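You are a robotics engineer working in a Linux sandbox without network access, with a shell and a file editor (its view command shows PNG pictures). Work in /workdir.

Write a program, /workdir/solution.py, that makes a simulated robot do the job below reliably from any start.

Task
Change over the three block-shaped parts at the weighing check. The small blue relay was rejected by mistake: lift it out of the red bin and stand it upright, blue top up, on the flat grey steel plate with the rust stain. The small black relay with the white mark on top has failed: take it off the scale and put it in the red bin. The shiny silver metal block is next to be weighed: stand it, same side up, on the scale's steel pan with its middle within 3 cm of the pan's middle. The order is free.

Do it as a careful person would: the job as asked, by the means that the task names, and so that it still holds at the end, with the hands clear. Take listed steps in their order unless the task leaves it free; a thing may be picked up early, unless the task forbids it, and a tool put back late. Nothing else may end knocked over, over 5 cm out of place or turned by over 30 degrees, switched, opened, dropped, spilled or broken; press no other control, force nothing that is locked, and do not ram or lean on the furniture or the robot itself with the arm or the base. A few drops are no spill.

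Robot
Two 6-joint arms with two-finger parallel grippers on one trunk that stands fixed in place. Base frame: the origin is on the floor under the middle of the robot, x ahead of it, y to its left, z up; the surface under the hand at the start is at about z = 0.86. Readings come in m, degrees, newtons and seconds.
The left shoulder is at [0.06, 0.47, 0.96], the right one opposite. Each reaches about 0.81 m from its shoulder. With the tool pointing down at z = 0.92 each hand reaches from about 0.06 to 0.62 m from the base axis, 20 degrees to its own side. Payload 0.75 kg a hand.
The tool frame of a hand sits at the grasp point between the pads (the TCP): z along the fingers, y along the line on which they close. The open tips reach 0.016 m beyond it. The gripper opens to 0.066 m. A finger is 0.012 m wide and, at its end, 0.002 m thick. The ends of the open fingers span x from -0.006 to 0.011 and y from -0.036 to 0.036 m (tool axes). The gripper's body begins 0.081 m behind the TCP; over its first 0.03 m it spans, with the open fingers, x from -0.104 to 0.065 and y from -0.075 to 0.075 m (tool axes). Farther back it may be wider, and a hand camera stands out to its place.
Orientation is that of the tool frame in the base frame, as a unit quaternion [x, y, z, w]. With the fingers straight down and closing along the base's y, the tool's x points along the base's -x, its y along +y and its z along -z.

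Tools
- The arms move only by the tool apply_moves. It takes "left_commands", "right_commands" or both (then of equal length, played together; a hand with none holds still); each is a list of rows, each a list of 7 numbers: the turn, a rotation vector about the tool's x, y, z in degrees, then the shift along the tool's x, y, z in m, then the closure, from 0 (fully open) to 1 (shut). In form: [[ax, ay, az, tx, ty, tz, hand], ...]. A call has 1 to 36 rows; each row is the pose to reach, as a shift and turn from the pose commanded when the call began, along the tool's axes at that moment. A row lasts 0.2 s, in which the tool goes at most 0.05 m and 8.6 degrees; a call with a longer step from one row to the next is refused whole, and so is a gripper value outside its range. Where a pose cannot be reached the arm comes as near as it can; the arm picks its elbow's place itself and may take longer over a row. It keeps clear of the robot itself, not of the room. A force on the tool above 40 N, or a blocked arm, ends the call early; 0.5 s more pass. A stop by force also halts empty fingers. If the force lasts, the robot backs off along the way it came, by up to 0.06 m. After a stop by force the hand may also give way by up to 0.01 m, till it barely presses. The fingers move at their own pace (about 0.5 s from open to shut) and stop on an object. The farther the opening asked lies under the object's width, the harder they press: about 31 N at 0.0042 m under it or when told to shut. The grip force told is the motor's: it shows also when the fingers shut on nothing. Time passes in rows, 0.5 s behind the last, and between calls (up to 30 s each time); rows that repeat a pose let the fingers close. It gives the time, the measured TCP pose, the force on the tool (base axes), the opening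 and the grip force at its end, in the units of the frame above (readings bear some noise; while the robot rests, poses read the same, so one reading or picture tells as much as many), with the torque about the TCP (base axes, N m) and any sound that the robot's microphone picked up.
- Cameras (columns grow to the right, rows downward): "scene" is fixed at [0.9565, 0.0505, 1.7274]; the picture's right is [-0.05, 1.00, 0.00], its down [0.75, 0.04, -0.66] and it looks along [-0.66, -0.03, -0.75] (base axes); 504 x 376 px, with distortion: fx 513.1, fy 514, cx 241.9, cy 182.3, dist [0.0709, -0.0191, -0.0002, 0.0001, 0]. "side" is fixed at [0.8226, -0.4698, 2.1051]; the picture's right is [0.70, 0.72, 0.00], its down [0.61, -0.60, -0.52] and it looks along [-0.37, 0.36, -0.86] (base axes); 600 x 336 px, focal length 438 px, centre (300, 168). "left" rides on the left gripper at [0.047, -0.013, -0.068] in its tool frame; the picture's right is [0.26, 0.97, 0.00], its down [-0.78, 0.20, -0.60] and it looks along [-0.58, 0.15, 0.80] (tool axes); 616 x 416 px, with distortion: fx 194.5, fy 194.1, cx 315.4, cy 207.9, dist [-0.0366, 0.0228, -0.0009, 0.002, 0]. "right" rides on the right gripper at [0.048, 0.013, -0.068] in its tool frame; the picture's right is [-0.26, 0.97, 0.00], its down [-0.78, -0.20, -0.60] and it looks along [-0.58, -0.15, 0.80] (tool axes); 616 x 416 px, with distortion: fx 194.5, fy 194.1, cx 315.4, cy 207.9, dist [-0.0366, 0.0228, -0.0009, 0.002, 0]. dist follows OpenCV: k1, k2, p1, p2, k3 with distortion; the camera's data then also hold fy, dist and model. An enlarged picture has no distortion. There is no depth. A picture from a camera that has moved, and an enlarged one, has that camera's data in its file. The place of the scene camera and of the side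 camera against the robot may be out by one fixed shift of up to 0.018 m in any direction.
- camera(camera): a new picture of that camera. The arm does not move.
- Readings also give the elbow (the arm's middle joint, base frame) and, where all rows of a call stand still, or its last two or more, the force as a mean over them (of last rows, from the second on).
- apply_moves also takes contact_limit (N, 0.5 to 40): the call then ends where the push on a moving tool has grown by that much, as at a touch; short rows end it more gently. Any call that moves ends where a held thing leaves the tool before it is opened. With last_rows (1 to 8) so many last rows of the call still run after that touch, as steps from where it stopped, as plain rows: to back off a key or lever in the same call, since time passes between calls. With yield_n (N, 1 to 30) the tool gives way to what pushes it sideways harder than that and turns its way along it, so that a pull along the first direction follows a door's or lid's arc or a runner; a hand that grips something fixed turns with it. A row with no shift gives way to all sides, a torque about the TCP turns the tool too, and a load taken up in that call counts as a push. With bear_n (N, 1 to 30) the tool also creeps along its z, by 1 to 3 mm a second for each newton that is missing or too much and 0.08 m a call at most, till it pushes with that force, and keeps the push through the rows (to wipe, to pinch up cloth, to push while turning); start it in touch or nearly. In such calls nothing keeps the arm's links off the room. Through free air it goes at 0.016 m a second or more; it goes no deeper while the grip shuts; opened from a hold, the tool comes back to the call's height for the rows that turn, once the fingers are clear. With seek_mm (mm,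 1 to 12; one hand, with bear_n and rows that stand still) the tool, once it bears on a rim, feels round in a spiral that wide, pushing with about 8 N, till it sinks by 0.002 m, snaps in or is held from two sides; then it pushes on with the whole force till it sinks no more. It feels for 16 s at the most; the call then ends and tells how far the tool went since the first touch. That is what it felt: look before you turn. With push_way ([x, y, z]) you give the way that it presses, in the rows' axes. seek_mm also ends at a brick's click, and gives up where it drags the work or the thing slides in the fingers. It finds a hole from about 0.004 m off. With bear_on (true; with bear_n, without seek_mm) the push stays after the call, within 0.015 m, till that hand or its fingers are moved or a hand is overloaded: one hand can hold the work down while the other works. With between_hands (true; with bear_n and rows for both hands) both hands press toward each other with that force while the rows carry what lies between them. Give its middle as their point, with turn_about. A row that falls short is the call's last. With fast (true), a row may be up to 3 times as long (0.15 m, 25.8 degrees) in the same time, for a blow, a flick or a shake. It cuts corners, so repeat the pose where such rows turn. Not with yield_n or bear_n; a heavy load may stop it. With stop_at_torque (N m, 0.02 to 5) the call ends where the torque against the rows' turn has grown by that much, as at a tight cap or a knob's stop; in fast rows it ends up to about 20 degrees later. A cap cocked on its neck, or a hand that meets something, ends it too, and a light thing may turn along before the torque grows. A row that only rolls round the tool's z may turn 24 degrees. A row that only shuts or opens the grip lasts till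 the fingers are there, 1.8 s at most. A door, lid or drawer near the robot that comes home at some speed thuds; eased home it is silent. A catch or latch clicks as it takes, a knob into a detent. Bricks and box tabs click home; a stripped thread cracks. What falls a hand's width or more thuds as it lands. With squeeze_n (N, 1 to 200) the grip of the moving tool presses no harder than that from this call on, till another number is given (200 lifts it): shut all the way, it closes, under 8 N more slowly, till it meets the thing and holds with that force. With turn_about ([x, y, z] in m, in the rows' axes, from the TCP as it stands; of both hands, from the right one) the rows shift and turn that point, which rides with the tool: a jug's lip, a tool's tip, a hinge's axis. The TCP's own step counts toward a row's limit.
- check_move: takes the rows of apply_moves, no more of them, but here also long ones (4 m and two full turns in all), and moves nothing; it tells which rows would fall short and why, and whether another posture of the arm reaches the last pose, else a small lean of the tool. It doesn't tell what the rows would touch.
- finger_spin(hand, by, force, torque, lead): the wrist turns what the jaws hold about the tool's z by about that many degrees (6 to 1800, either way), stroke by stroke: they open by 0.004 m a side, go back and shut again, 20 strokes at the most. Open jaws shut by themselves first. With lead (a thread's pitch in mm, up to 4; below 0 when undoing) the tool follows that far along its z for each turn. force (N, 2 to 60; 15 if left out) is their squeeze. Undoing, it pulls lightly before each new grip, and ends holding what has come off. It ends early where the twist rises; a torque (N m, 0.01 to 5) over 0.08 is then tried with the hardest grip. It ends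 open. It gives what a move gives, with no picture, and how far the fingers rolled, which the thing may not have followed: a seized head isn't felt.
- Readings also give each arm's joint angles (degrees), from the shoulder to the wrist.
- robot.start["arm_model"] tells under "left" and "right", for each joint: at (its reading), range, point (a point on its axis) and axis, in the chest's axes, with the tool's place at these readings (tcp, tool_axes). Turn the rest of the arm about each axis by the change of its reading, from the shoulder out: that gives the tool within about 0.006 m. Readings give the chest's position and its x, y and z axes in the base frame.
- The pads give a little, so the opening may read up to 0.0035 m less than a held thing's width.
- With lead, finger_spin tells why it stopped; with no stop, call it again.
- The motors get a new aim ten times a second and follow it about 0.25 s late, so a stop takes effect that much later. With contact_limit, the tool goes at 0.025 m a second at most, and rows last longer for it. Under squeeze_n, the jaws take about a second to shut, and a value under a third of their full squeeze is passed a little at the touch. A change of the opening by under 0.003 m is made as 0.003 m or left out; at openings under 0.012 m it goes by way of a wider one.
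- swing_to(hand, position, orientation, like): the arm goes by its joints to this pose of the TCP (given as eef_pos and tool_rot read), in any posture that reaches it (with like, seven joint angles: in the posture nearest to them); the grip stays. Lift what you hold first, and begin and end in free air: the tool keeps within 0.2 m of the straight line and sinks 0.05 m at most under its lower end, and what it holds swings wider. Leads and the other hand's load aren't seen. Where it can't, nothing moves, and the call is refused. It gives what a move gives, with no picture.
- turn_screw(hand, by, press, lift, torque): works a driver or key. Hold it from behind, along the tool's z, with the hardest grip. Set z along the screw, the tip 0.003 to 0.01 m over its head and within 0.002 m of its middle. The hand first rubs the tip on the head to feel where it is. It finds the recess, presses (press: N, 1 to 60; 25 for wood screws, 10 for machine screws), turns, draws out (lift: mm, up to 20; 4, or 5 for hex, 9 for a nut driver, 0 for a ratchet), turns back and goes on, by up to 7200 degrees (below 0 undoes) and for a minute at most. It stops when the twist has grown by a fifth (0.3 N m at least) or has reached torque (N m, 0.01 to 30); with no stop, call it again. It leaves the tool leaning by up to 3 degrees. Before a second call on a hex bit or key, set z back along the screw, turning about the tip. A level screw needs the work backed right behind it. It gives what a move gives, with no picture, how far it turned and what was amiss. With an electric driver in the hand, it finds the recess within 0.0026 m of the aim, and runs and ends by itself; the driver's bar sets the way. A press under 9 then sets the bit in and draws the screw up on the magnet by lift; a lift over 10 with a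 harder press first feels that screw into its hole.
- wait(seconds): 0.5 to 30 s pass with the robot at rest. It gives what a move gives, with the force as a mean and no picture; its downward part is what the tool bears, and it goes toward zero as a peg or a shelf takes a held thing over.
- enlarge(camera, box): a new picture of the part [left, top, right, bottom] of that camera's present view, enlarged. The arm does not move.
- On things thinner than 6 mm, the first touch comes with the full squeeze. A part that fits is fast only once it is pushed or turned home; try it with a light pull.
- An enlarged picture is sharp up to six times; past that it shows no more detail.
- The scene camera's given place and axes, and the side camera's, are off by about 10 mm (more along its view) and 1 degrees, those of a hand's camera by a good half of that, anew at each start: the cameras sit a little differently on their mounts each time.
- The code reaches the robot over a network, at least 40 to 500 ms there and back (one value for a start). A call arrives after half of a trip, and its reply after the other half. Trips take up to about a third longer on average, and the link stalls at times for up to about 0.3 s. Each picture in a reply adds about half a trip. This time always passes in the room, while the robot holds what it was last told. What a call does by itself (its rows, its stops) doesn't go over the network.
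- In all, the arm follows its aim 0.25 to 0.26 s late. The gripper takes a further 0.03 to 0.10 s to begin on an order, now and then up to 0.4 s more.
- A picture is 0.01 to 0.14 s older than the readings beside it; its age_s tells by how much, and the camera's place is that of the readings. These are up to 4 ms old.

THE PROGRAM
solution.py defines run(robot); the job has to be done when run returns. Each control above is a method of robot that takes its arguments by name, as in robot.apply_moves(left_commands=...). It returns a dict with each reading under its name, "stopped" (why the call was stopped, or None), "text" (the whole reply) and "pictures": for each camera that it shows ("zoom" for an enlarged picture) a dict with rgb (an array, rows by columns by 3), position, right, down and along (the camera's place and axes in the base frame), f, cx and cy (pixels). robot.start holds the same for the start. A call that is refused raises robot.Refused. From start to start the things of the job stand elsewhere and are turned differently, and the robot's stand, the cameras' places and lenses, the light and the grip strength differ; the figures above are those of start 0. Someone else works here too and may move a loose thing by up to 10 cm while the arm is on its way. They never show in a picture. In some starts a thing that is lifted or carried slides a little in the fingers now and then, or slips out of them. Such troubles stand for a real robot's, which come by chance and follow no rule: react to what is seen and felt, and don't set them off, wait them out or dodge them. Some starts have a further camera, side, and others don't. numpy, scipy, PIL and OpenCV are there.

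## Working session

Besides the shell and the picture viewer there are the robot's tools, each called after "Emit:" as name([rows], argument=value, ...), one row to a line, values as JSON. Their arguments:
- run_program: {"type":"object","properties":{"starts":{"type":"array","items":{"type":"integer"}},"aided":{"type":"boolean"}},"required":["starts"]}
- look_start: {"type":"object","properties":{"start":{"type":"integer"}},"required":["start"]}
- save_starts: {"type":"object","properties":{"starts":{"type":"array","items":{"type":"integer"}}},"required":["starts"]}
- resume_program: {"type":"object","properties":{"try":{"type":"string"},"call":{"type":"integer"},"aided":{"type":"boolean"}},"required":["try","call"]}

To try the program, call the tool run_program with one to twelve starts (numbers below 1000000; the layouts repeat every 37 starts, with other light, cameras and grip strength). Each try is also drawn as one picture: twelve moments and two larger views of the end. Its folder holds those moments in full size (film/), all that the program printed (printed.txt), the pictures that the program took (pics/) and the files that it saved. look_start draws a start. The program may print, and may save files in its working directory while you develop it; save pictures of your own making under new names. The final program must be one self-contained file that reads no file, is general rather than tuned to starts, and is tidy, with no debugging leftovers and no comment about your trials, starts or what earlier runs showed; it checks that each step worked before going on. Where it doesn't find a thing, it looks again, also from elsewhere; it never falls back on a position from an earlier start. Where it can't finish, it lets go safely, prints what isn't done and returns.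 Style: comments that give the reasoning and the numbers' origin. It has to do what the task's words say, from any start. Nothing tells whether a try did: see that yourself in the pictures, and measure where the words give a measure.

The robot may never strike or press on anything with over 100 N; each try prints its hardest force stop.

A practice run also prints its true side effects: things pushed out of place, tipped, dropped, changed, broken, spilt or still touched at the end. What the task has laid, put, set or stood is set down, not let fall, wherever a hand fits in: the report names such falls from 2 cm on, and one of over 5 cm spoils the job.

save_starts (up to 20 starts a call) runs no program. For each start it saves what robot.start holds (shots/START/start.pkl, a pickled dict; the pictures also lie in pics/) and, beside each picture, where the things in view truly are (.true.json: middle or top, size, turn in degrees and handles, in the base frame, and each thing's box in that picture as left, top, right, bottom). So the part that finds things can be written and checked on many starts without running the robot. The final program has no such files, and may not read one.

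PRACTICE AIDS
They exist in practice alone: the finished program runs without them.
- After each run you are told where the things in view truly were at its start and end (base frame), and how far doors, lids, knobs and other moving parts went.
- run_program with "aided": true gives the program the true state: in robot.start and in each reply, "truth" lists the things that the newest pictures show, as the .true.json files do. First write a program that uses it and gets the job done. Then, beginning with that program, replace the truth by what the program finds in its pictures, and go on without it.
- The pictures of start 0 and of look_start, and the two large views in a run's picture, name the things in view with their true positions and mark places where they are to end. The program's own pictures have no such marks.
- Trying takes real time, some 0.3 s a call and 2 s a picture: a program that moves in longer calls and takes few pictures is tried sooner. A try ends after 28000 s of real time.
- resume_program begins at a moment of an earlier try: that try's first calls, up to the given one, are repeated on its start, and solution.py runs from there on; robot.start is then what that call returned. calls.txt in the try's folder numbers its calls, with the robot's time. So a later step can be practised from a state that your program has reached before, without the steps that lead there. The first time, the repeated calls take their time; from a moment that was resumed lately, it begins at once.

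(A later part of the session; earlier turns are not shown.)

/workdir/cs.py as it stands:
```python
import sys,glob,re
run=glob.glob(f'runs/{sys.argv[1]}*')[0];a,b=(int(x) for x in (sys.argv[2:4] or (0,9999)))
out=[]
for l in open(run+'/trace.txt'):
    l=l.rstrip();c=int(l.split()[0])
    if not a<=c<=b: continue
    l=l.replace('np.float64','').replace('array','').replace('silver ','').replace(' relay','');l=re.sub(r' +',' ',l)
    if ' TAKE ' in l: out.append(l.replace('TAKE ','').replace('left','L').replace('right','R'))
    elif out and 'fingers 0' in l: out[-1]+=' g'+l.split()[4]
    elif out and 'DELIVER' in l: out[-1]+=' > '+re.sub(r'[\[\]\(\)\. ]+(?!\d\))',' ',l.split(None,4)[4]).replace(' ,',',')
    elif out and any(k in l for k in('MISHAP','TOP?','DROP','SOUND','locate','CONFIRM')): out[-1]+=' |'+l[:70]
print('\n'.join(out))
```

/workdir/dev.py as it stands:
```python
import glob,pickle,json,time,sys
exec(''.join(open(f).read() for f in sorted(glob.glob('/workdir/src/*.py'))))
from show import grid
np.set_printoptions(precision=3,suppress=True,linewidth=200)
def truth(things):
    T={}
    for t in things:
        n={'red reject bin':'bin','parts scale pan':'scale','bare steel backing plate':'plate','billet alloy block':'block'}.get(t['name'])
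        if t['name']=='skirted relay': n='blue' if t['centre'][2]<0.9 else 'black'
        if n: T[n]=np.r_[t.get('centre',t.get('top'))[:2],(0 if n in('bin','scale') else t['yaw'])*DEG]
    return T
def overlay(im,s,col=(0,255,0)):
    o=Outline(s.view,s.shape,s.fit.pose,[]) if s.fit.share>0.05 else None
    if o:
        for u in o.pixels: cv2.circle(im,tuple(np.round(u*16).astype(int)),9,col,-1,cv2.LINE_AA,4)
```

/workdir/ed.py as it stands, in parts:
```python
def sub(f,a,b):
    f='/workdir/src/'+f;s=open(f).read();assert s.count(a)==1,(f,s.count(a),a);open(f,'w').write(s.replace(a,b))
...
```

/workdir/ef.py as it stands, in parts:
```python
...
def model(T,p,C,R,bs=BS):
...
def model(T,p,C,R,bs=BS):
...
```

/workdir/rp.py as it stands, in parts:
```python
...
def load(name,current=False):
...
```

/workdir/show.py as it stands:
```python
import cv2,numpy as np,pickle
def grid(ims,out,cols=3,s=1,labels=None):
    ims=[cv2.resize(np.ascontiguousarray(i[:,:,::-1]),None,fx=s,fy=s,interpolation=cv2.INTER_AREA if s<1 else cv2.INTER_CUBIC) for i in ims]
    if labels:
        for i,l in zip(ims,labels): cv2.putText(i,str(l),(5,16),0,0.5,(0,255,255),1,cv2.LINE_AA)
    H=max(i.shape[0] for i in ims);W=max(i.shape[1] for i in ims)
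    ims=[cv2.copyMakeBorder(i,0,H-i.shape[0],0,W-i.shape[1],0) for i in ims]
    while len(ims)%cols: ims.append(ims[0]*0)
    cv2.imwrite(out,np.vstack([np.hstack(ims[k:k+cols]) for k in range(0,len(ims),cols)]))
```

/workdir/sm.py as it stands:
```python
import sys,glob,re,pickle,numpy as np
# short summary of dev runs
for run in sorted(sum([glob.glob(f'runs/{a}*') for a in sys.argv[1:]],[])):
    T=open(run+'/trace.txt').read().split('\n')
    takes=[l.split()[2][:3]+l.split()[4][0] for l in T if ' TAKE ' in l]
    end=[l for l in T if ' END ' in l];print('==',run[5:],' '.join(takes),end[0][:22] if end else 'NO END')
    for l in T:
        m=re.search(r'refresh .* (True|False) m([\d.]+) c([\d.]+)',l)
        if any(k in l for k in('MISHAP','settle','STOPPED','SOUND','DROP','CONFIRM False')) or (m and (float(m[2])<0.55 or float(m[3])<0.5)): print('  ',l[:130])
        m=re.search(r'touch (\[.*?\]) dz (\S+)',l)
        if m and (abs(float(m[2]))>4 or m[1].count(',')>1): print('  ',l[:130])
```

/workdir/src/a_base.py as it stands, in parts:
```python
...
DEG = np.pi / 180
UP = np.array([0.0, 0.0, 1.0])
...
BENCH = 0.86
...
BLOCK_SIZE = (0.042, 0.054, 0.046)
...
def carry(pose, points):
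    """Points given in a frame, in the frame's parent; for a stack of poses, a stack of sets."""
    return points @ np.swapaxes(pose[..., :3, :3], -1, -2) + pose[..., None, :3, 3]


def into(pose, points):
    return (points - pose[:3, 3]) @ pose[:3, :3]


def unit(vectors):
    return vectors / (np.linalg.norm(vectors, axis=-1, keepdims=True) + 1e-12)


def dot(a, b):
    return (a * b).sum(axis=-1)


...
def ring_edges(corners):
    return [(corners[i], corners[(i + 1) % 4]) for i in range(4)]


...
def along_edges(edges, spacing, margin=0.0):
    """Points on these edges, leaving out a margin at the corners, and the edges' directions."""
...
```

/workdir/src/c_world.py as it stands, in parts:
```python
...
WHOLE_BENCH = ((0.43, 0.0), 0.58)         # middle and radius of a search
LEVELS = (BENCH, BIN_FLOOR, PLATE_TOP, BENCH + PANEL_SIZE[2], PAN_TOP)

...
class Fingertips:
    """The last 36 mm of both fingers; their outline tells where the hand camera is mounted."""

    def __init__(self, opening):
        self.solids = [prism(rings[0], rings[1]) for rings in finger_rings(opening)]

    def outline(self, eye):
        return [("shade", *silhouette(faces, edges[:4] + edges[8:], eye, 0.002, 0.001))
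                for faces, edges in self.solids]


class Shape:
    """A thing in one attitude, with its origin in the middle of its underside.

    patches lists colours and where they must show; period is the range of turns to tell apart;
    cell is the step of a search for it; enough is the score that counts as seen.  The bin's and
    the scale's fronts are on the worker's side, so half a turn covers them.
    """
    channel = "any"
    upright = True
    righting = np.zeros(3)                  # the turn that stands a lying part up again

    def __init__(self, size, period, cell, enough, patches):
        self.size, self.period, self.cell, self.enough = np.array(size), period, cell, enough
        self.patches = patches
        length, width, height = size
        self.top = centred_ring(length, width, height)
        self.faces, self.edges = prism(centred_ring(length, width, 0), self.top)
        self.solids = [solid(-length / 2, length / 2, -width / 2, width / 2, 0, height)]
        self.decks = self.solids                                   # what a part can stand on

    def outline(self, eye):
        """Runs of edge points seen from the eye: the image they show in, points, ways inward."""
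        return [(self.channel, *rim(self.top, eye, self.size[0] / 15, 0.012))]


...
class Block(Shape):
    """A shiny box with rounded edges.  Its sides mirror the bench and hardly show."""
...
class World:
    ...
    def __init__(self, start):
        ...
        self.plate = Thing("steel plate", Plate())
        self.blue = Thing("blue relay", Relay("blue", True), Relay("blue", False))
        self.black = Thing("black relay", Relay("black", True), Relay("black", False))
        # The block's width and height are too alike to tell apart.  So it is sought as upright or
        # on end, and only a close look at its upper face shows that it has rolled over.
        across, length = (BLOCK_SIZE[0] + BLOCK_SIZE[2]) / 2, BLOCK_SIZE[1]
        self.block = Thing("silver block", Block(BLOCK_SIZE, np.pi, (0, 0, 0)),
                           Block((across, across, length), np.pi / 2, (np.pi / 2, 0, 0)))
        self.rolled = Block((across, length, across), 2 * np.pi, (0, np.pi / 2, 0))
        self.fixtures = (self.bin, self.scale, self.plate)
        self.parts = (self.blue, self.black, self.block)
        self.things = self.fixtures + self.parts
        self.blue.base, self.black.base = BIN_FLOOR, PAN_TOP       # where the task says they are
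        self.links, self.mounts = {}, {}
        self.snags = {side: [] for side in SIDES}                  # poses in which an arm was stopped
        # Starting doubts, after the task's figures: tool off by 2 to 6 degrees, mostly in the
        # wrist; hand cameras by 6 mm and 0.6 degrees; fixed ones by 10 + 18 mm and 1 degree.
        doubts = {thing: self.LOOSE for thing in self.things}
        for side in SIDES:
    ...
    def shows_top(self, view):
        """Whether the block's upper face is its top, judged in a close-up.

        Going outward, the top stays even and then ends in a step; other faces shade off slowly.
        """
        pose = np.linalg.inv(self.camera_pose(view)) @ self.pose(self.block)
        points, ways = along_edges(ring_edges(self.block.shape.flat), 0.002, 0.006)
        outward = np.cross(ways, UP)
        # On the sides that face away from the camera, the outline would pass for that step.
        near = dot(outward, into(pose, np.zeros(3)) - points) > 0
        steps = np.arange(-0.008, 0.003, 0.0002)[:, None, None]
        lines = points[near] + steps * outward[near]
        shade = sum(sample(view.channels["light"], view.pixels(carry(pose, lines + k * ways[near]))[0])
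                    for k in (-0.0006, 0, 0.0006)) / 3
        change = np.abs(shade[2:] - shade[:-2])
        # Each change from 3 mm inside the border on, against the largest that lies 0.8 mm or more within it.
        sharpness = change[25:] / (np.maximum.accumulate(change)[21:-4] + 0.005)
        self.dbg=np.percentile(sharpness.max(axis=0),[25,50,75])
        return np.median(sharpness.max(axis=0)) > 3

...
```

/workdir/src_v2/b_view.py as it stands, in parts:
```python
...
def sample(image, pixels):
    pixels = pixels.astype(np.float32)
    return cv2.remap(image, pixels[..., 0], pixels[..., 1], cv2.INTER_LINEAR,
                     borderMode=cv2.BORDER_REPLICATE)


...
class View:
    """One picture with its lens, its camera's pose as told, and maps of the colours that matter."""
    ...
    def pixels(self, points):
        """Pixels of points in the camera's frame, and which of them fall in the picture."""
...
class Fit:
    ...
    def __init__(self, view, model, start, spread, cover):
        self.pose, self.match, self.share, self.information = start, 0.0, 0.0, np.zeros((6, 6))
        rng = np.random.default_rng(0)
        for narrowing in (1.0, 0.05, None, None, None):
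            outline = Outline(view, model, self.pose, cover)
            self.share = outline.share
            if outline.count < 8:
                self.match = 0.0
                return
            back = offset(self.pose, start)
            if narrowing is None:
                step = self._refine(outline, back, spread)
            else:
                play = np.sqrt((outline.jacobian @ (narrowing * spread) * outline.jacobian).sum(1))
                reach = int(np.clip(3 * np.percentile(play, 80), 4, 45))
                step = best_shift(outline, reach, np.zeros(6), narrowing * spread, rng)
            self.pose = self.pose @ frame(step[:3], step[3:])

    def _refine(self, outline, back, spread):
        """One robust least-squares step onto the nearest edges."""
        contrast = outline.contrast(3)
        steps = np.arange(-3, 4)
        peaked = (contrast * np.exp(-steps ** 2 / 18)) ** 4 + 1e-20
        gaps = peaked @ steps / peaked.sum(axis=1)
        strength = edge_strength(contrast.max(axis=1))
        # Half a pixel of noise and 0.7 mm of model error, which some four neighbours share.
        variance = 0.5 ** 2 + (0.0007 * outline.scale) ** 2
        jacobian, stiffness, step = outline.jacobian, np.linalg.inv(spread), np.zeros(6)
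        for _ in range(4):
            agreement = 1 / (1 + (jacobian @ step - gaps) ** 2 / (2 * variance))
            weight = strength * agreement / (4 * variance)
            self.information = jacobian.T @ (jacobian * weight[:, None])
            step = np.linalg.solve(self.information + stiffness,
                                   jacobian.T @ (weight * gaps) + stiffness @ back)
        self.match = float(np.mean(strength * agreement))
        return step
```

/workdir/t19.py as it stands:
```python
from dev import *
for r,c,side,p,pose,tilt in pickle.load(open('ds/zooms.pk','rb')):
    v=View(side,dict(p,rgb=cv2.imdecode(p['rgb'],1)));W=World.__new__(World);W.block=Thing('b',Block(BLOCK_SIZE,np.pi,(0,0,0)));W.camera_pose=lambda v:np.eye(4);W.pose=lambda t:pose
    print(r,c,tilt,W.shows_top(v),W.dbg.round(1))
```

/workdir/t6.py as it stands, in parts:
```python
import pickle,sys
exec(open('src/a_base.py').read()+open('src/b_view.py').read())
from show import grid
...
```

View /workdir/v/a.png

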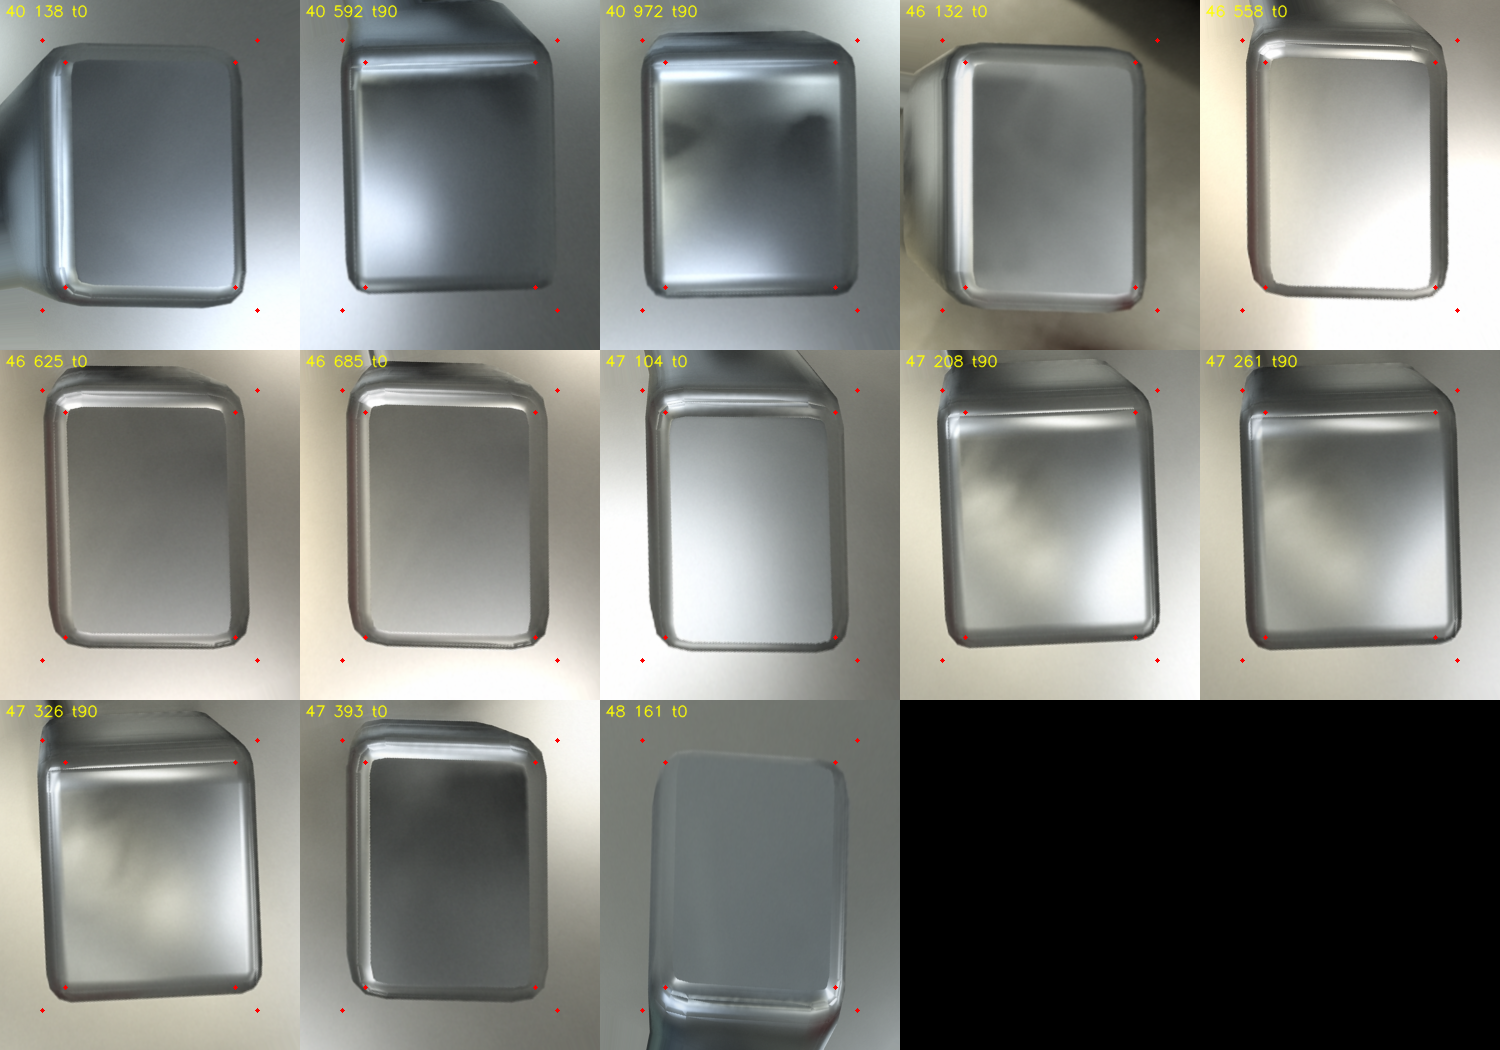

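```bash
cd /workdir; export OMP_NUM_THREADS=1; cat > t20.py <<'E'
from dev import *
for r,c,side,p,pose,tilt in pickle.load(open('ds/zooms.pk','rb')):
    view=View(side,dict(p,rgb=cv2.imdecode(p['rgb'],1)));sh=Block(BLOCK_SIZE,np.pi,(0,0,0))
    points, ways = along_edges(ring_edges(sh.flat), 0.002, 0.006)
    outward = np.cross(ways, UP);eye=into(pose, np.zeros(3))
    near = dot(outward, eye - points) > 0
    steps = np.arange(-0.008, 0.003, 0.0002)[:, None, None]
    out=[]
    for ks in ((-0.0006,0,0.0006),np.linspace(-0.002,0.002,9)):
        lines = points[near] + steps * outward[near]
        shade = sum(sample(view.channels["light"], view.pixels(carry(pose, lines + k * ways[near]))[0]) for k in ks) / len(ks)
        change = np.abs(shade[2:] - shade[:-2])
        for fl in (0.005,0.002,0.001):
            s = change[25:] / (np.maximum.accumulate(change)[21:-4] + fl)
            out.append(np.median(s.max(axis=0)))
    e=eye-[0,0,.046]
    print(r,c,tilt,np.round(out,1),'angle %.0f dist %.0f'%(np.arccos(unit(e)[2])/DEG,np.linalg.norm(e)*1000),view.rgb.shape)
E
python3 t20.py
```

```text
40 138 0 [ 8.1 10.9 12.2  9.4 13.2 15.5] angle 31 dist 108 (417, 616, 3)
40 592 90 [2.6 2.7 2.8 2.3 2.4 2.5] angle 33 dist 105 (417, 616, 3)
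40 972 90 [1.6 1.7 1.7 1.7 1.8 1.8] angle 18 dist 115 (417, 616, 3)
46 132 0 [24.6 31.9 35.4 26.7 35.7 40.2] angle 26 dist 120 (417, 616, 3)
46 558 0 [16.8 19.9 21.2 22.2 28.  30.6] angle 32 dist 106 (417, 616, 3)
46 625 0 [29.1 39.9 44.2 31.4 44.6 52.4] angle 21 dist 120 (417, 616, 3)
46 685 0 [32.7 41.2 44.8 36.1 51.9 60. ] angle 22 dist 116 (417, 616, 3)
47 104 0 [14.3 18.2 20.1 13.2 16.7 19.2] angle 40 dist 109 (417, 616, 3)
47 208 90 [2.8 2.8 2.9 2.6 2.7 2.7] angle 26 dist 121 (417, 616, 3)
47 261 90 [2.6 2.7 2.7 2.6 2.7 2.7] angle 25 dist 125 (417, 616, 3)
47 326 90 [3.1 3.6 3.8 3.5 3.9 4.1] angle 26 dist 126 (417, 616, 3)
47 393 0 [14.4 15.9 16.5 14.5 16.  16.6] angle 20 dist 121 (417, 616, 3)
48 161 0 [3.  3.9 4.6 3.3 5.2 6.4] angle 53 dist 122 (417, 616, 3)
```

```bash
cd /workdir; export OMP_NUM_THREADS=1; cat > /tmp/e5.py <<'E'
import sys;sys.path.insert(0,'/workdir')
from ed import *
sub('c_world.py','''        shade = sum(sample(view.channels["light"], view.pixels(carry(pose, lines + k * ways[near]))[0])
                    for k in (-0.0006, 0, 0.0006)) / 3
''','''        shade = np.mean([sample(view.channels["light"], view.pixels(carry(pose, lines + k * ways[near]))[0])
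                         for k in np.linspace(-0.002, 0.002, 9)], axis=0)
''')
sub('c_world.py','[21:-4] + 0.005)','[21:-4] + 0.001)')
sub('c_world.py','np.median(sharpness.max(axis=0)) > 3','np.median(sharpness.max(axis=0)) > 5')
sub('b_view.py','step = self._refine(outline, back, spread)','step = self._refine(outline, model.error, back, spread)')
sub('b_view.py','def _refine(self, outline, back, spread):','def _refine(self, outline, model_error, back, spread):')
sub('b_view.py','''        # Half a pixel of noise and 0.7 mm of model error, which some four neighbours share.
        variance = 0.5 ** 2 + (0.0007 * outline.scale) ** 2''','''        # Half a pixel of noise and the model's error, which some four neighbours share.
        variance = 0.5 ** 2 + (model_error * outline.scale) ** 2''')
sub('c_world.py','''    """The last 36 mm of both fingers; their outline tells where the hand camera is mounted."""
''','''    """The last 36 mm of both fingers; their outline tells where the hand camera is mounted."""
    error = MODEL_ERROR
''')
sub('c_world.py','''    channel = "any"
    upright = True
''','''    channel = "any"
    error = MODEL_ERROR
    upright = True
''')
sub('c_world.py','''LEVELS = (BENCH''','''MODEL_ERROR = 0.0007                      # how far a real edge lies from its model's
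LEVELS = (BENCH''')
sub('c_world.py','''        self.rolled = Block((across, length, across), 2 * np.pi, (0, np.pi / 2, 0))
''','''        self.rolled = Block((across, length, across), 2 * np.pi, (0, np.pi / 2, 0))
        self.rolled.error = BLOCK_SIZE[2] - across
''')
E
python3 /tmp/e5.py && python3 build.py && python3 t19.py
```

```text
1715 lines
40 138 0 True [12.2 15.5 19.2]
40 592 90 False [2.2 2.5 3.1]
40 972 90 False [1.3 1.8 2.1]
46 132 0 True [32.7 40.2 50.2]
46 558 0 True [18.6 30.6 39.8]
46 625 0 True [47.3 52.4 55.8]
46 685 0 True [52.4 60.  65.1]
47 104 0 True [13.  19.2 29.1]
47 208 90 False [2.2 2.7 3.3]
47 261 90 False [2.1 2.7 3.3]
47 326 90 False [2.7 4.1 8.3]
47 393 0 True [ 8.1 16.6 46.9]
48 161 0 True [4.2 6.4 8.1]
```

Emit:
run_program(starts=[74,76,78,80,82,84], aided=true)

```text
start 74: the program ran to its end; ended at 193 s after 139 calls; force stops 0; side effects: none; picture: runs/018_start74/film.png
truly, at the start (base frame, m): skirted relay middle [0.45, 0.15, 0.887], turned -90.0 degrees; bare steel backing plate middle [0.262, 0.349, 0.865], turned -89.0 degrees; skirted relay middle [0.361, -0.171, 0.933], turned -13.0 degrees; red reject bin middle [0.49, 0.15, 0.922], turned -90.0 degrees; billet alloy block middle [0.293, 0.035, 0.883], turned -72.0 degrees; parts scale pan top [0.445, -0.16, 0.91], turned -180.0 degrees; scale power key middle [0.265, -0.22, 0.894], slid to -0.0 (shut 0.0, open 0.002); parts scale middle [0.41, -0.16, 0.885], turned -180.0 degrees; scale tare key middle [0.265, -0.27, 0.894], slid to -0.0 (shut 0.0, open 0.002)
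truly, at the end (base frame, m): skirted relay middle [0.264, 0.352, 0.893], turned -89.0 degrees; bare steel backing plate middle [0.262, 0.349, 0.865], turned -89.0 degrees; skirted relay middle [0.459, 0.137, 0.887], turned 1.0 degrees; red reject bin middle [0.49, 0.15, 0.922], turned -90.0 degrees; billet alloy block middle [0.447, -0.161, 0.933], turned -103.0 degrees; parts scale pan top [0.445, -0.16, 0.91], turned -180.0 degrees; scale power key middle [0.265, -0.22, 0.894], slid to -0.0 (shut 0.0, open 0.002); parts scale middle [0.41, -0.16, 0.885], turned -180.0 degrees; scale tare key middle [0.265, -0.27, 0.894], slid to -0.0 (shut 0.0, open 0.002)
truly, parts that move: scale power key slides from 0 (shut) to 2 (open) mm: -0 at the start, -0 to -0 on the way, -0 at the end; scale tare key slides from 0 (shut) to 2 (open) mm: -0 at the start, -0 to -0 on the way, -0 at the end; degreaser spray bottle trigger turns from 0 (shut) to 20 (open) degrees: -0 at the start, -0 to -0 on the way, -0 at the end

start 76: the program ran to its end; ended at 235 s after 143 calls; force stops 0; side effects: none; picture: runs/018_start76/film.png
truly, at the start (base frame, m): skirted relay middle [0.45, 0.15, 0.887], turned -90.0 degrees; bare steel backing plate middle [0.305, 0.296, 0.865], turned -172.0 degrees; skirted relay middle [0.37, -0.115, 0.933], turned -20.0 degrees; red reject bin middle [0.49, 0.15, 0.922], turned -90.0 degrees; billet alloy block middle [0.291, 0.073, 0.883], turned -92.0 degrees; parts scale pan top [0.445, -0.16, 0.91], turned -180.0 degrees; scale tare key middle [0.265, -0.27, 0.894], slid to -0.0 (shut 0.0, open 0.002); scale power key middle [0.265, -0.22, 0.894], slid to -0.0 (shut 0.0, open 0.002); parts scale middle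 [0.41, -0.16, 0.885], turned -180.0 degrees
truly, at the end (base frame, m): skirted relay middle [0.305, 0.295, 0.893], turned -90.0 degrees; bare steel backing plate middle [0.305, 0.296, 0.865], turned -172.0 degrees; skirted relay middle [0.46, 0.147, 0.887], turned 91.0 degrees; red reject bin middle [0.49, 0.15, 0.922], turned -90.0 degrees; billet alloy block middle [0.447, -0.16, 0.933], turned -118.0 degrees; parts scale pan top [0.445, -0.16, 0.91], turned 180.0 degrees; scale power key middle [0.265, -0.22, 0.894], slid to -0.0 (shut 0.0, open 0.002); parts scale middle [0.41, -0.16, 0.885], turned 180.0 degrees; scale tare key middle [0.265, -0.27, 0.894], slid to -0.0 (shut 0.0, open 0.002)
truly, parts that move: scale tare key slides from 0 (shut) to 2 (open) mm: -0 at the start, -0 to -0 on the way, -0 at the end; scale power key slides from 0 (shut) to 2 (open) mm: -0 at the start, -0 to -0 on the way, -0 at the end; degreaser spray bottle trigger turns from 0 (shut) to 20 (open) degrees: -0 at the start, -0 to -0 on the way, -0 at the end

start 78: the program ran to its end; ended at 227 s after 145 calls; force stops 0; side effects: none; picture: runs/018_start78/film.png
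truly, at the start (base frame, m): skirted relay middle [0.45, 0.2, 0.887], turned -90.0 degrees; bare steel backing plate middle [0.295, 0.352, 0.865], turned 89.0 degrees; skirted relay middle [0.387, -0.067, 0.933], turned -105.0 degrees; red reject bin middle [0.49, 0.2, 0.922], turned -90.0 degrees; billet alloy block middle [0.239, 0.18, 0.883], turned 167.0 degrees; parts scale pan top [0.445, -0.11, 0.91], turned -180.0 degrees; scale tare key middle [0.265, -0.22, 0.894], slid to -0.0 (shut 0.0, open 0.002); scale power key middle [0.265, -0.17, 0.894], slid to -0.0 (shut 0.0, open 0.002)
truly, at the end (base frame, m): skirted relay middle [0.295, 0.357, 0.893], turned -91.0 degrees; bare steel backing plate middle [0.295, 0.352, 0.865], turned 89.0 degrees; skirted relay middle [0.462, 0.175, 0.887], turned -91.0 degrees; red reject bin middle [0.49, 0.2, 0.922], turned -90.0 degrees; billet alloy block middle [0.449, -0.109, 0.933], turned 138.0 degrees; parts scale pan top [0.445, -0.11, 0.91], turned 180.0 degrees; scale power key middle [0.265, -0.17, 0.894], slid to -0.0 (shut 0.0, open 0.002); scale tare key middle [0.265, -0.22, 0.894], slid to -0.0 (shut 0.0, open 0.002); parts scale middle [0.41, -0.11, 0.885], turned 180.0 degrees; intake tube middle [0.716, -0.231, 0.911], turned -90.0 degrees
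truly, parts that move: scale tare key slides from 0 (shut) to 2 (open) mm: -0 at the start, -0 to -0 on the way, -0 at the end; scale power key slides from 0 (shut) to 2 (open) mm: -0 at the start, -0 to -0 on the way, -0 at the end

start 80: the program ran to its end; ended at 190 s after 140 calls; force stops 0; side effects: none; picture: runs/018_start80/film.png
truly, at the start (base frame, m): skirted relay middle [0.45, 0.15, 0.887], turned -90.0 degrees; bare steel backing plate middle [0.302, 0.34, 0.865], turned -28.0 degrees; skirted relay middle [0.34, -0.21, 0.933], turned -171.0 degrees; red reject bin middle [0.49, 0.15, 0.922], turned -90.0 degrees; billet alloy block middle [0.248, 0.089, 0.883], turned 65.0 degrees; parts scale pan top [0.445, -0.16, 0.91], turned -180.0 degrees; scale tare key middle [0.265, -0.27, 0.894], slid to -0.0 (shut 0.0, open 0.002); scale power key middle [0.265, -0.22, 0.894], slid to -0.0 (shut 0.0, open 0.002); parts scale middle [0.41, -0.16, 0.885], turned -180.0 degrees
truly, at the end (base frame, m): skirted relay middle [0.303, 0.34, 0.893], turned -90.0 degrees; bare steel backing plate middle [0.302, 0.34, 0.865], turned -28.0 degrees; skirted relay middle [0.461, 0.138, 0.887], turned -90.0 degrees; red reject bin middle [0.49, 0.15, 0.922], turned -90.0 degrees; billet alloy block middle [0.447, -0.155, 0.933], turned 29.0 degrees; parts scale pan top [0.445, -0.16, 0.91], turned 180.0 degrees; scale power key middle [0.265, -0.22, 0.894], slid to -0.0 (shut 0.0, open 0.002); scale tare key middle [0.265, -0.27, 0.894], slid to -0.0 (shut 0.0, open 0.002); parts scale middle [0.41, -0.16, 0.885], turned 180.0 degrees; intake tube middle [0.716, -0.281, 0.911], turned -90.0 degrees
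truly, parts that move: scale tare key slides from 0 (shut) to 2 (open) mm: -0 at the start, -0 to -0 on the way, -0 at the end; scale power key slides from 0 (shut) to 2 (open) mm: -0 at the start, -0 to -0 on the way, -0 at the end; degreaser spray bottle trigger turns from 0 (shut) to 20 (open) degrees: -0 at the start, -0 to -0 on the way, -0 at the end

start 82: the program ran to its end; ended at 211 s after 147 calls; force stops 0; side effects: none; picture: runs/018_start82/film.png
truly, at the start (base frame, m): skirted relay middle [0.45, 0.15, 0.887], turned -90.0 degrees; bare steel backing plate middle [0.327, 0.303, 0.865], turned 15.0 degrees; skirted relay middle [0.38, -0.22, 0.933], turned -49.0 degrees; red reject bin middle [0.49, 0.15, 0.922], turned -90.0 degrees; billet alloy block middle [0.246, 0.103, 0.883], turned 45.0 degrees; parts scale pan top [0.445, -0.16, 0.91], turned -180.0 degrees; scale tare key middle [0.265, -0.27, 0.894], slid to -0.0 (shut 0.0, open 0.002); scale power key middle [0.265, -0.22, 0.894], slid to -0.0 (shut 0.0, open 0.002); parts scale middle [0.41, -0.16, 0.885], turned -180.0 degrees
truly, at the end (base frame, m): skirted relay middle [0.329, 0.303, 0.893], turned -105.0 degrees; bare steel backing plate middle [0.327, 0.303, 0.865], turned 15.0 degrees; skirted relay middle [0.458, 0.151, 0.887], turned 0.0 degrees; red reject bin middle [0.49, 0.15, 0.922], turned -90.0 degrees; billet alloy block middle [0.446, -0.16, 0.933], turned 2.0 degrees; parts scale pan top [0.445, -0.16, 0.91], turned -180.0 degrees; scale power key middle [0.265, -0.22, 0.894], slid to -0.0 (shut 0.0, open 0.002); parts scale middle [0.41, -0.16, 0.885], turned -180.0 degrees; scale tare key middle [0.265, -0.27, 0.894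], slid to -0.0 (shut 0.0, open 0.002)
truly, parts that move: scale tare key slides from 0 (shut) to 2 (open) mm: -0 at the start, -0 to -0 on the way, -0 at the end; scale power key slides from 0 (shut) to 2 (open) mm: -0 at the start, -0 to -0 on the way, -0 at the end

start 84: the program ran to its end; ended at 238 s after 146 calls; force stops 0; side effects: none; picture: runs/018_start84/film.png
truly, at the start (base frame, m): skirted relay middle [0.45, 0.15, 0.887], turned -90.0 degrees; bare steel backing plate middle [0.325, 0.29, 0.865], turned 2.0 degrees; skirted relay middle [0.409, -0.169, 0.933], turned -37.0 degrees; red reject bin middle [0.49, 0.15, 0.922], turned -90.0 degrees; billet alloy block middle [0.264, 0.113, 0.883], turned -75.0 degrees; parts scale pan top [0.445, -0.16, 0.91], turned -180.0 degrees; scale tare key middle [0.265, -0.27, 0.894], slid to -0.0 (shut 0.0, open 0.002); scale power key middle [0.265, -0.22, 0.894], slid to -0.0 (shut 0.0, open 0.002); parts scale middle [0.41, -0.16, 0.885], turned -180.0 degrees
truly, at the end (base frame, m): skirted relay middle [0.32, 0.294, 0.893], turned -105.0 degrees; bare steel backing plate middle [0.325, 0.29, 0.865], turned 2.0 degrees; skirted relay middle [0.461, 0.147, 0.887], turned -1.0 degrees; red reject bin middle [0.49, 0.15, 0.922], turned -90.0 degrees; billet alloy block middle [0.45, -0.16, 0.933], turned -103.0 degrees; parts scale pan top [0.445, -0.16, 0.91], turned -180.0 degrees; scale power key middle [0.265, -0.22, 0.894], slid to -0.0 (shut 0.0, open 0.002); parts scale middle [0.41, -0.16, 0.885], turned -180.0 degrees; scale tare key middle [0.265, -0.27, 0.894], slid to -0.0 (shut 0.0, open 0.002); intake tube middle [0.716, -0.281, 0.911], turned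 -90.0 degrees
truly, parts that move: scale tare key slides from 0 (shut) to 2 (open) mm: -0 at the start, -0 to -0 on the way, -0 at the end; scale power key slides from 0 (shut) to 2 (open) mm: -0 at the start, -0 to -0 on the way, -0 at the end; degreaser spray bottle trigger turns from 0 (shut) to 20 (open) degrees: -0 at the start, -0 to -0 on the way, -0 at the end
```

```bash
cd /workdir; export OMP_NUM_THREADS=1; python3 sm.py 018; python3 cs.py 018
```

```text
== 018_start74 blul blar blal silr 139 END cpu 19 sim 192
    34   touch [15.3, 1.1, -0.0] dz -1.6 Fz [7.4, 7.5, 11.2, 10.1]
   108    settle n0 [ 0.  -0.3 -5.2] [ 0.2  0.1 -0.2] lag [2.8 1.9 3.4]
== 018_start76 blul silr blar blal 143 END cpu 21 sim 232
    68   touch [9.3, 0.2] dz 5.1 Fz [3.4, 6.7, 7.7]
    97   touch [10.3, 0.0] dz 4.1 Fz [5.4, 9.4, 9.2]
   111    settle n0 [ 0.7 -0.1 -5.2] [0.2 0.7 0.1] lag [ 0.  -0.7  0.8]
   112    settle n0 [-1.  -0.3 -4.6] [ 0.5  0.7 -1.2] lag [ 0.  -0.7  0.8]
== 018_start78 blul blar blal silr 145 END cpu 20 sim 224
    34   touch [8.5, 0.1] dz 5.8 Fz [6.2, 14.3, 10.1]
    54    settle n0 [ 0.  -0.9  4.7] [-0.4 -0.2 -0. ] lag [ 0.1  0.6 24.8]
    58    settle n0 [1.2 0.4 4.7] [-0.1 -0.5  0.2] lag [ 0.2 -0.8  1.7]
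    61   touch [6.7, -0.1] dz 8.1 Fz [0.1, 9.7, 9.1]
   115   refresh steel plate right False m0.30 c1.00 s1.00 (298,350,88) z860
   120    settle n5 [0.6 0.7 1.2] [ 0.1 -0.2  0.3] lag [-2.4  1.2 -6.8]
   133   touch [1.0] dz 13.3 Fz [3.2, 7.0]
== 018_start80 blul silr blar blal 140 END cpu 20 sim 189
== 018_start82 blul blar blal silr 147 END cpu 19 sim 209
    57    settle n0 [ 2.1 -0.1  4.1] [ 0.3 -0.7  0.3] lag [-2.8 -0.3 21.3]
    58    settle n0 [2.6 0.5 4. ] [ 0.8 -0.6 -0.4] lag [-2.8 -0.3 21.3]
    61    settle n0 [1.7 2.4 3.7] [ 0.5 -0.1 -0.3] lag [-0.3  1.3  0.7]
== 018_start84 blul blar blal silr 146 END cpu 20 sim 235
    15    settle n0 [-0.1  0.7 -5.1] [-0.6 -0.   0.1] lag [-0.6  1.7 -7.9]
    16    settle n0 [ 0.5  1.5 -4.3] [-0.5  0.  -0.3] lag [-0.6  1.7 -7.9]
 8 blue L (451,152,-1) z864 w27 tilt5 h33 yaw-91 cost[3.5, 103.5, 5.8] g27.2 >  264, 353, 870, -90, 0.0 
 38 black R (358,-171,-16) z910 w27 tilt-30 h28 yaw74 cost[7.9, 5.7] g27.5 >  262, 150, 860, 60, 6.1 
 68 black L (266,157,-29) z860 w27 tilt0 h27 yaw-119 cost[1.4, 3.4] g27.2 >  460, 141, 864, -90, 0.3 
 98 block R (292,36,-74) z860 w42 tilt-10 h33 yaw16 cost[3.4] g41.1 >  443, -161, 910, -15, 0.0  |139 CONFIRM True [(0.04), (0.08), (0.05), (0.01)]
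```

View /workdir/runs/018_start74/film.png

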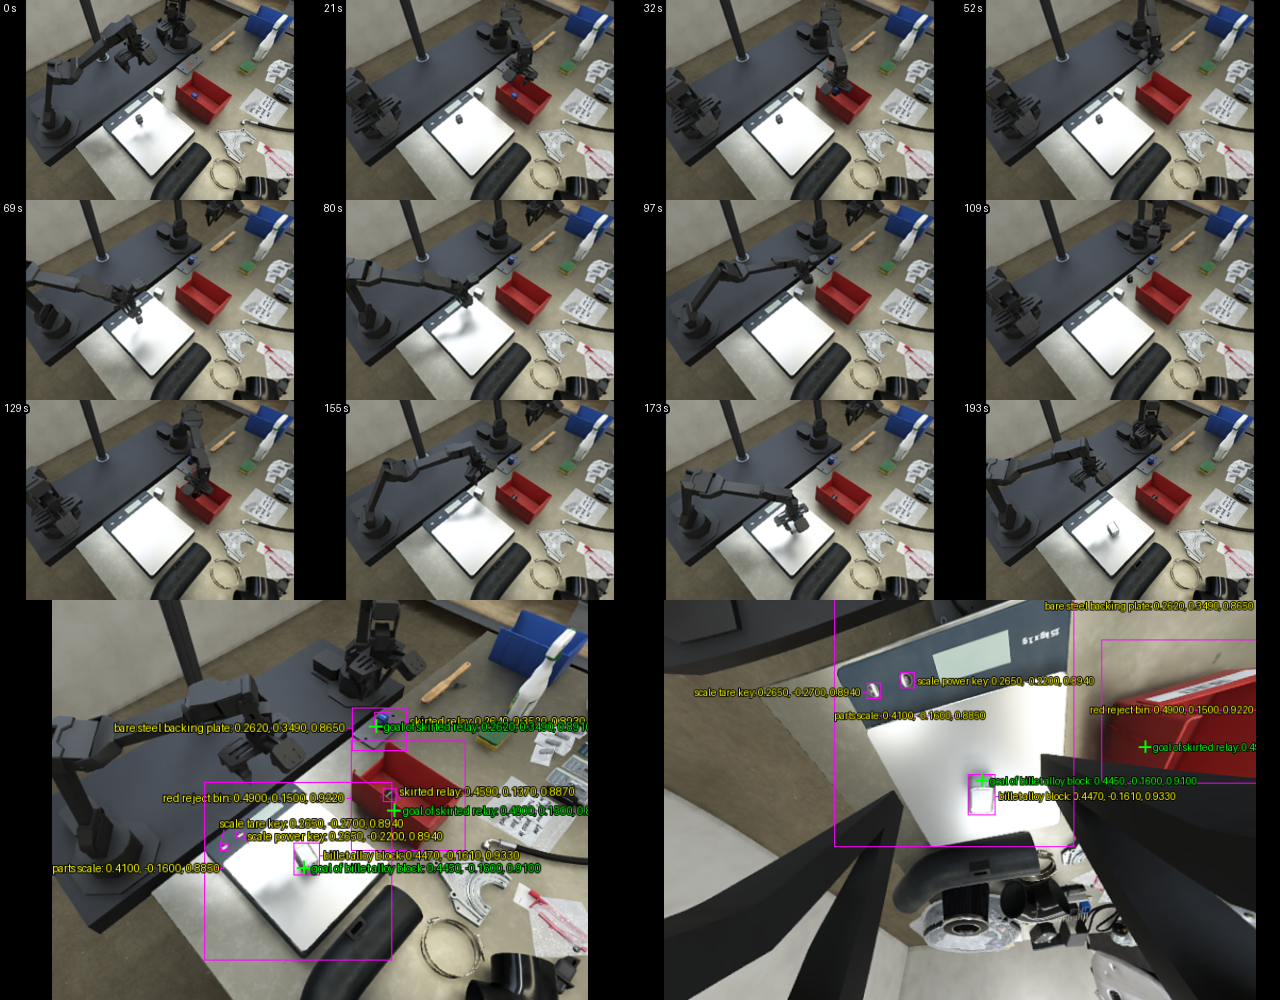

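```bash
cd /workdir; export OMP_NUM_THREADS=1; cat tb.py; python3 tb.py 018_start78 billet right 120 137; grep -h CONFIRM runs/018*/trace.txt
```

```text
import sys,pickle,glob,numpy as np
run=glob.glob(f'runs/{sys.argv[1]}*')[0];S,LOG,OV=pickle.load(open(run+'/log.pkl','rb'));name,side=sys.argv[2:4];a,b=map(int,sys.argv[4:6])
for c,n,k,r,p in LOG:
    if a<=c<=b:
        t=r.get('truth') or [];t=t['things'] if isinstance(t,dict) else t
        x=[(np.round(np.array(x['centre'])*1000).astype(int).tolist(),x['yaw'],x.get('tilt')) for x in t if name in x['name']]
        print(c,n[:5],r.get('time_s'),np.round(np.array(r.get(side+'_eef_pos',[]))*1000).astype(int).tolist(),r.get(side+'_width'),r.get(side+'_wrist_force'),x,'B' if 'bear_n' in k else '',(r.get('stopped') or '')[:60],[l for l in r['text'].split('\n') if 'heard' in l] or '')
120 apply 190.4 [231, 190, 898] 0.0657 [-1.1, -4.1, 2.5] [([239, 180, 883], 167.0, 0)]   
121 apply 191.8 [231, 189, 896] 0.041 [-2.1, -13.3, 2.9] [([238, 180, 883], 167.0, 0)]   
122 apply 193.6 [230, 189, 907] 0.0407 [0.6, 1.1, -9.9] [([237, 179, 883], 166.0, 0)]   
123 apply 194.6 [230, 188, 914] 0.0407 [7.5, 32.0, -4.6] [([237, 178, 890], 166.0, 0)]   
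124 apply 195.6 [230, 189, 922] 0.0407 [9.0, 32.1, -4.3] [([237, 180, 898], 166.0, 1)]   
125 apply 198.2 [286, 115, 948] 0.0407 [2.1, 6.3, -11.1] [([292, 106, 924], 159.0, 1)]   
126 apply 200.6 [348, 26, 979] 0.0407 [9.5, 20.1, -2.8] [([352, 18, 955], 150.0, 0)]   
127 apply 203.0 [419, -68, 971] 0.0407 [13.6, 14.8, -3.9] [([422, -74, 947], 141.0, 1)]   
128 apply 204.6 [442, -103, 969] 0.0407 [10.9, 11.9, -6.1] [([444, -108, 945], 138.0, 2)]   
129 apply 205.6 [444, -103, 973] 0.0407 [-10.3, -8.0, -5.7] [([447, -109, 949], 138.0, 2)]   
130 camer None [] None None [([447, -109, 949], 138.0, 2)]   
131 apply 207.2 [447, -104, 970] 0.0407 [0.5, -0.4, 5.3] [([449, -111, 946], 137.0, 2)]   
132 apply 208.4 [445, -104, 959] 0.0407 [0.1, -0.5, 3.2] [([447, -110, 935], 138.0, 2)]   
133 apply 212.2 [447, -103, 958] 0.0407 [3.4, 1.3, 7.0] [([449, -109, 934], 138.0, 2)] B  
134 apply 213.6 [446, -103, 957] 0.0657 [-4.2, -3.4, 2.9] [([449, -109, 933], 138.0, 0)]   
135 apply 215.1 [448, -99, 991] 0.0657 [2.5, 1.3, -9.4] [([449, -109, 933], 138.0, 0)]   
136 apply 216.2 [445, -104, 1022] 0.0657 [1.7, 1.9, -8.7] [([449, -109, 933], 138.0, 0)]   
137 camer None [] None None [([449, -109, 933], 138.0, 0)]   
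139 CONFIRM True [np.float64(0.04), np.float64(0.08), np.float64(0.05), np.float64(0.01)]
143 CONFIRM True [np.float64(0.03), np.float64(0.1), np.float64(0.1), np.float64(0.03)]
145 CONFIRM True [np.float64(0.02), np.float64(0.08), np.float64(0.02), np.float64(0.03)]
140 CONFIRM True [np.float64(0.03), np.float64(0.06), np.float64(0.05), np.float64(0.05)]
147 CONFIRM True [np.float64(0.0), np.float64(0.09), np.float64(0.09), np.float64(0.06)]
146 CONFIRM True [np.float64(0.02), np.float64(0.1), np.float64(0.07), np.float64(0.09)]
```

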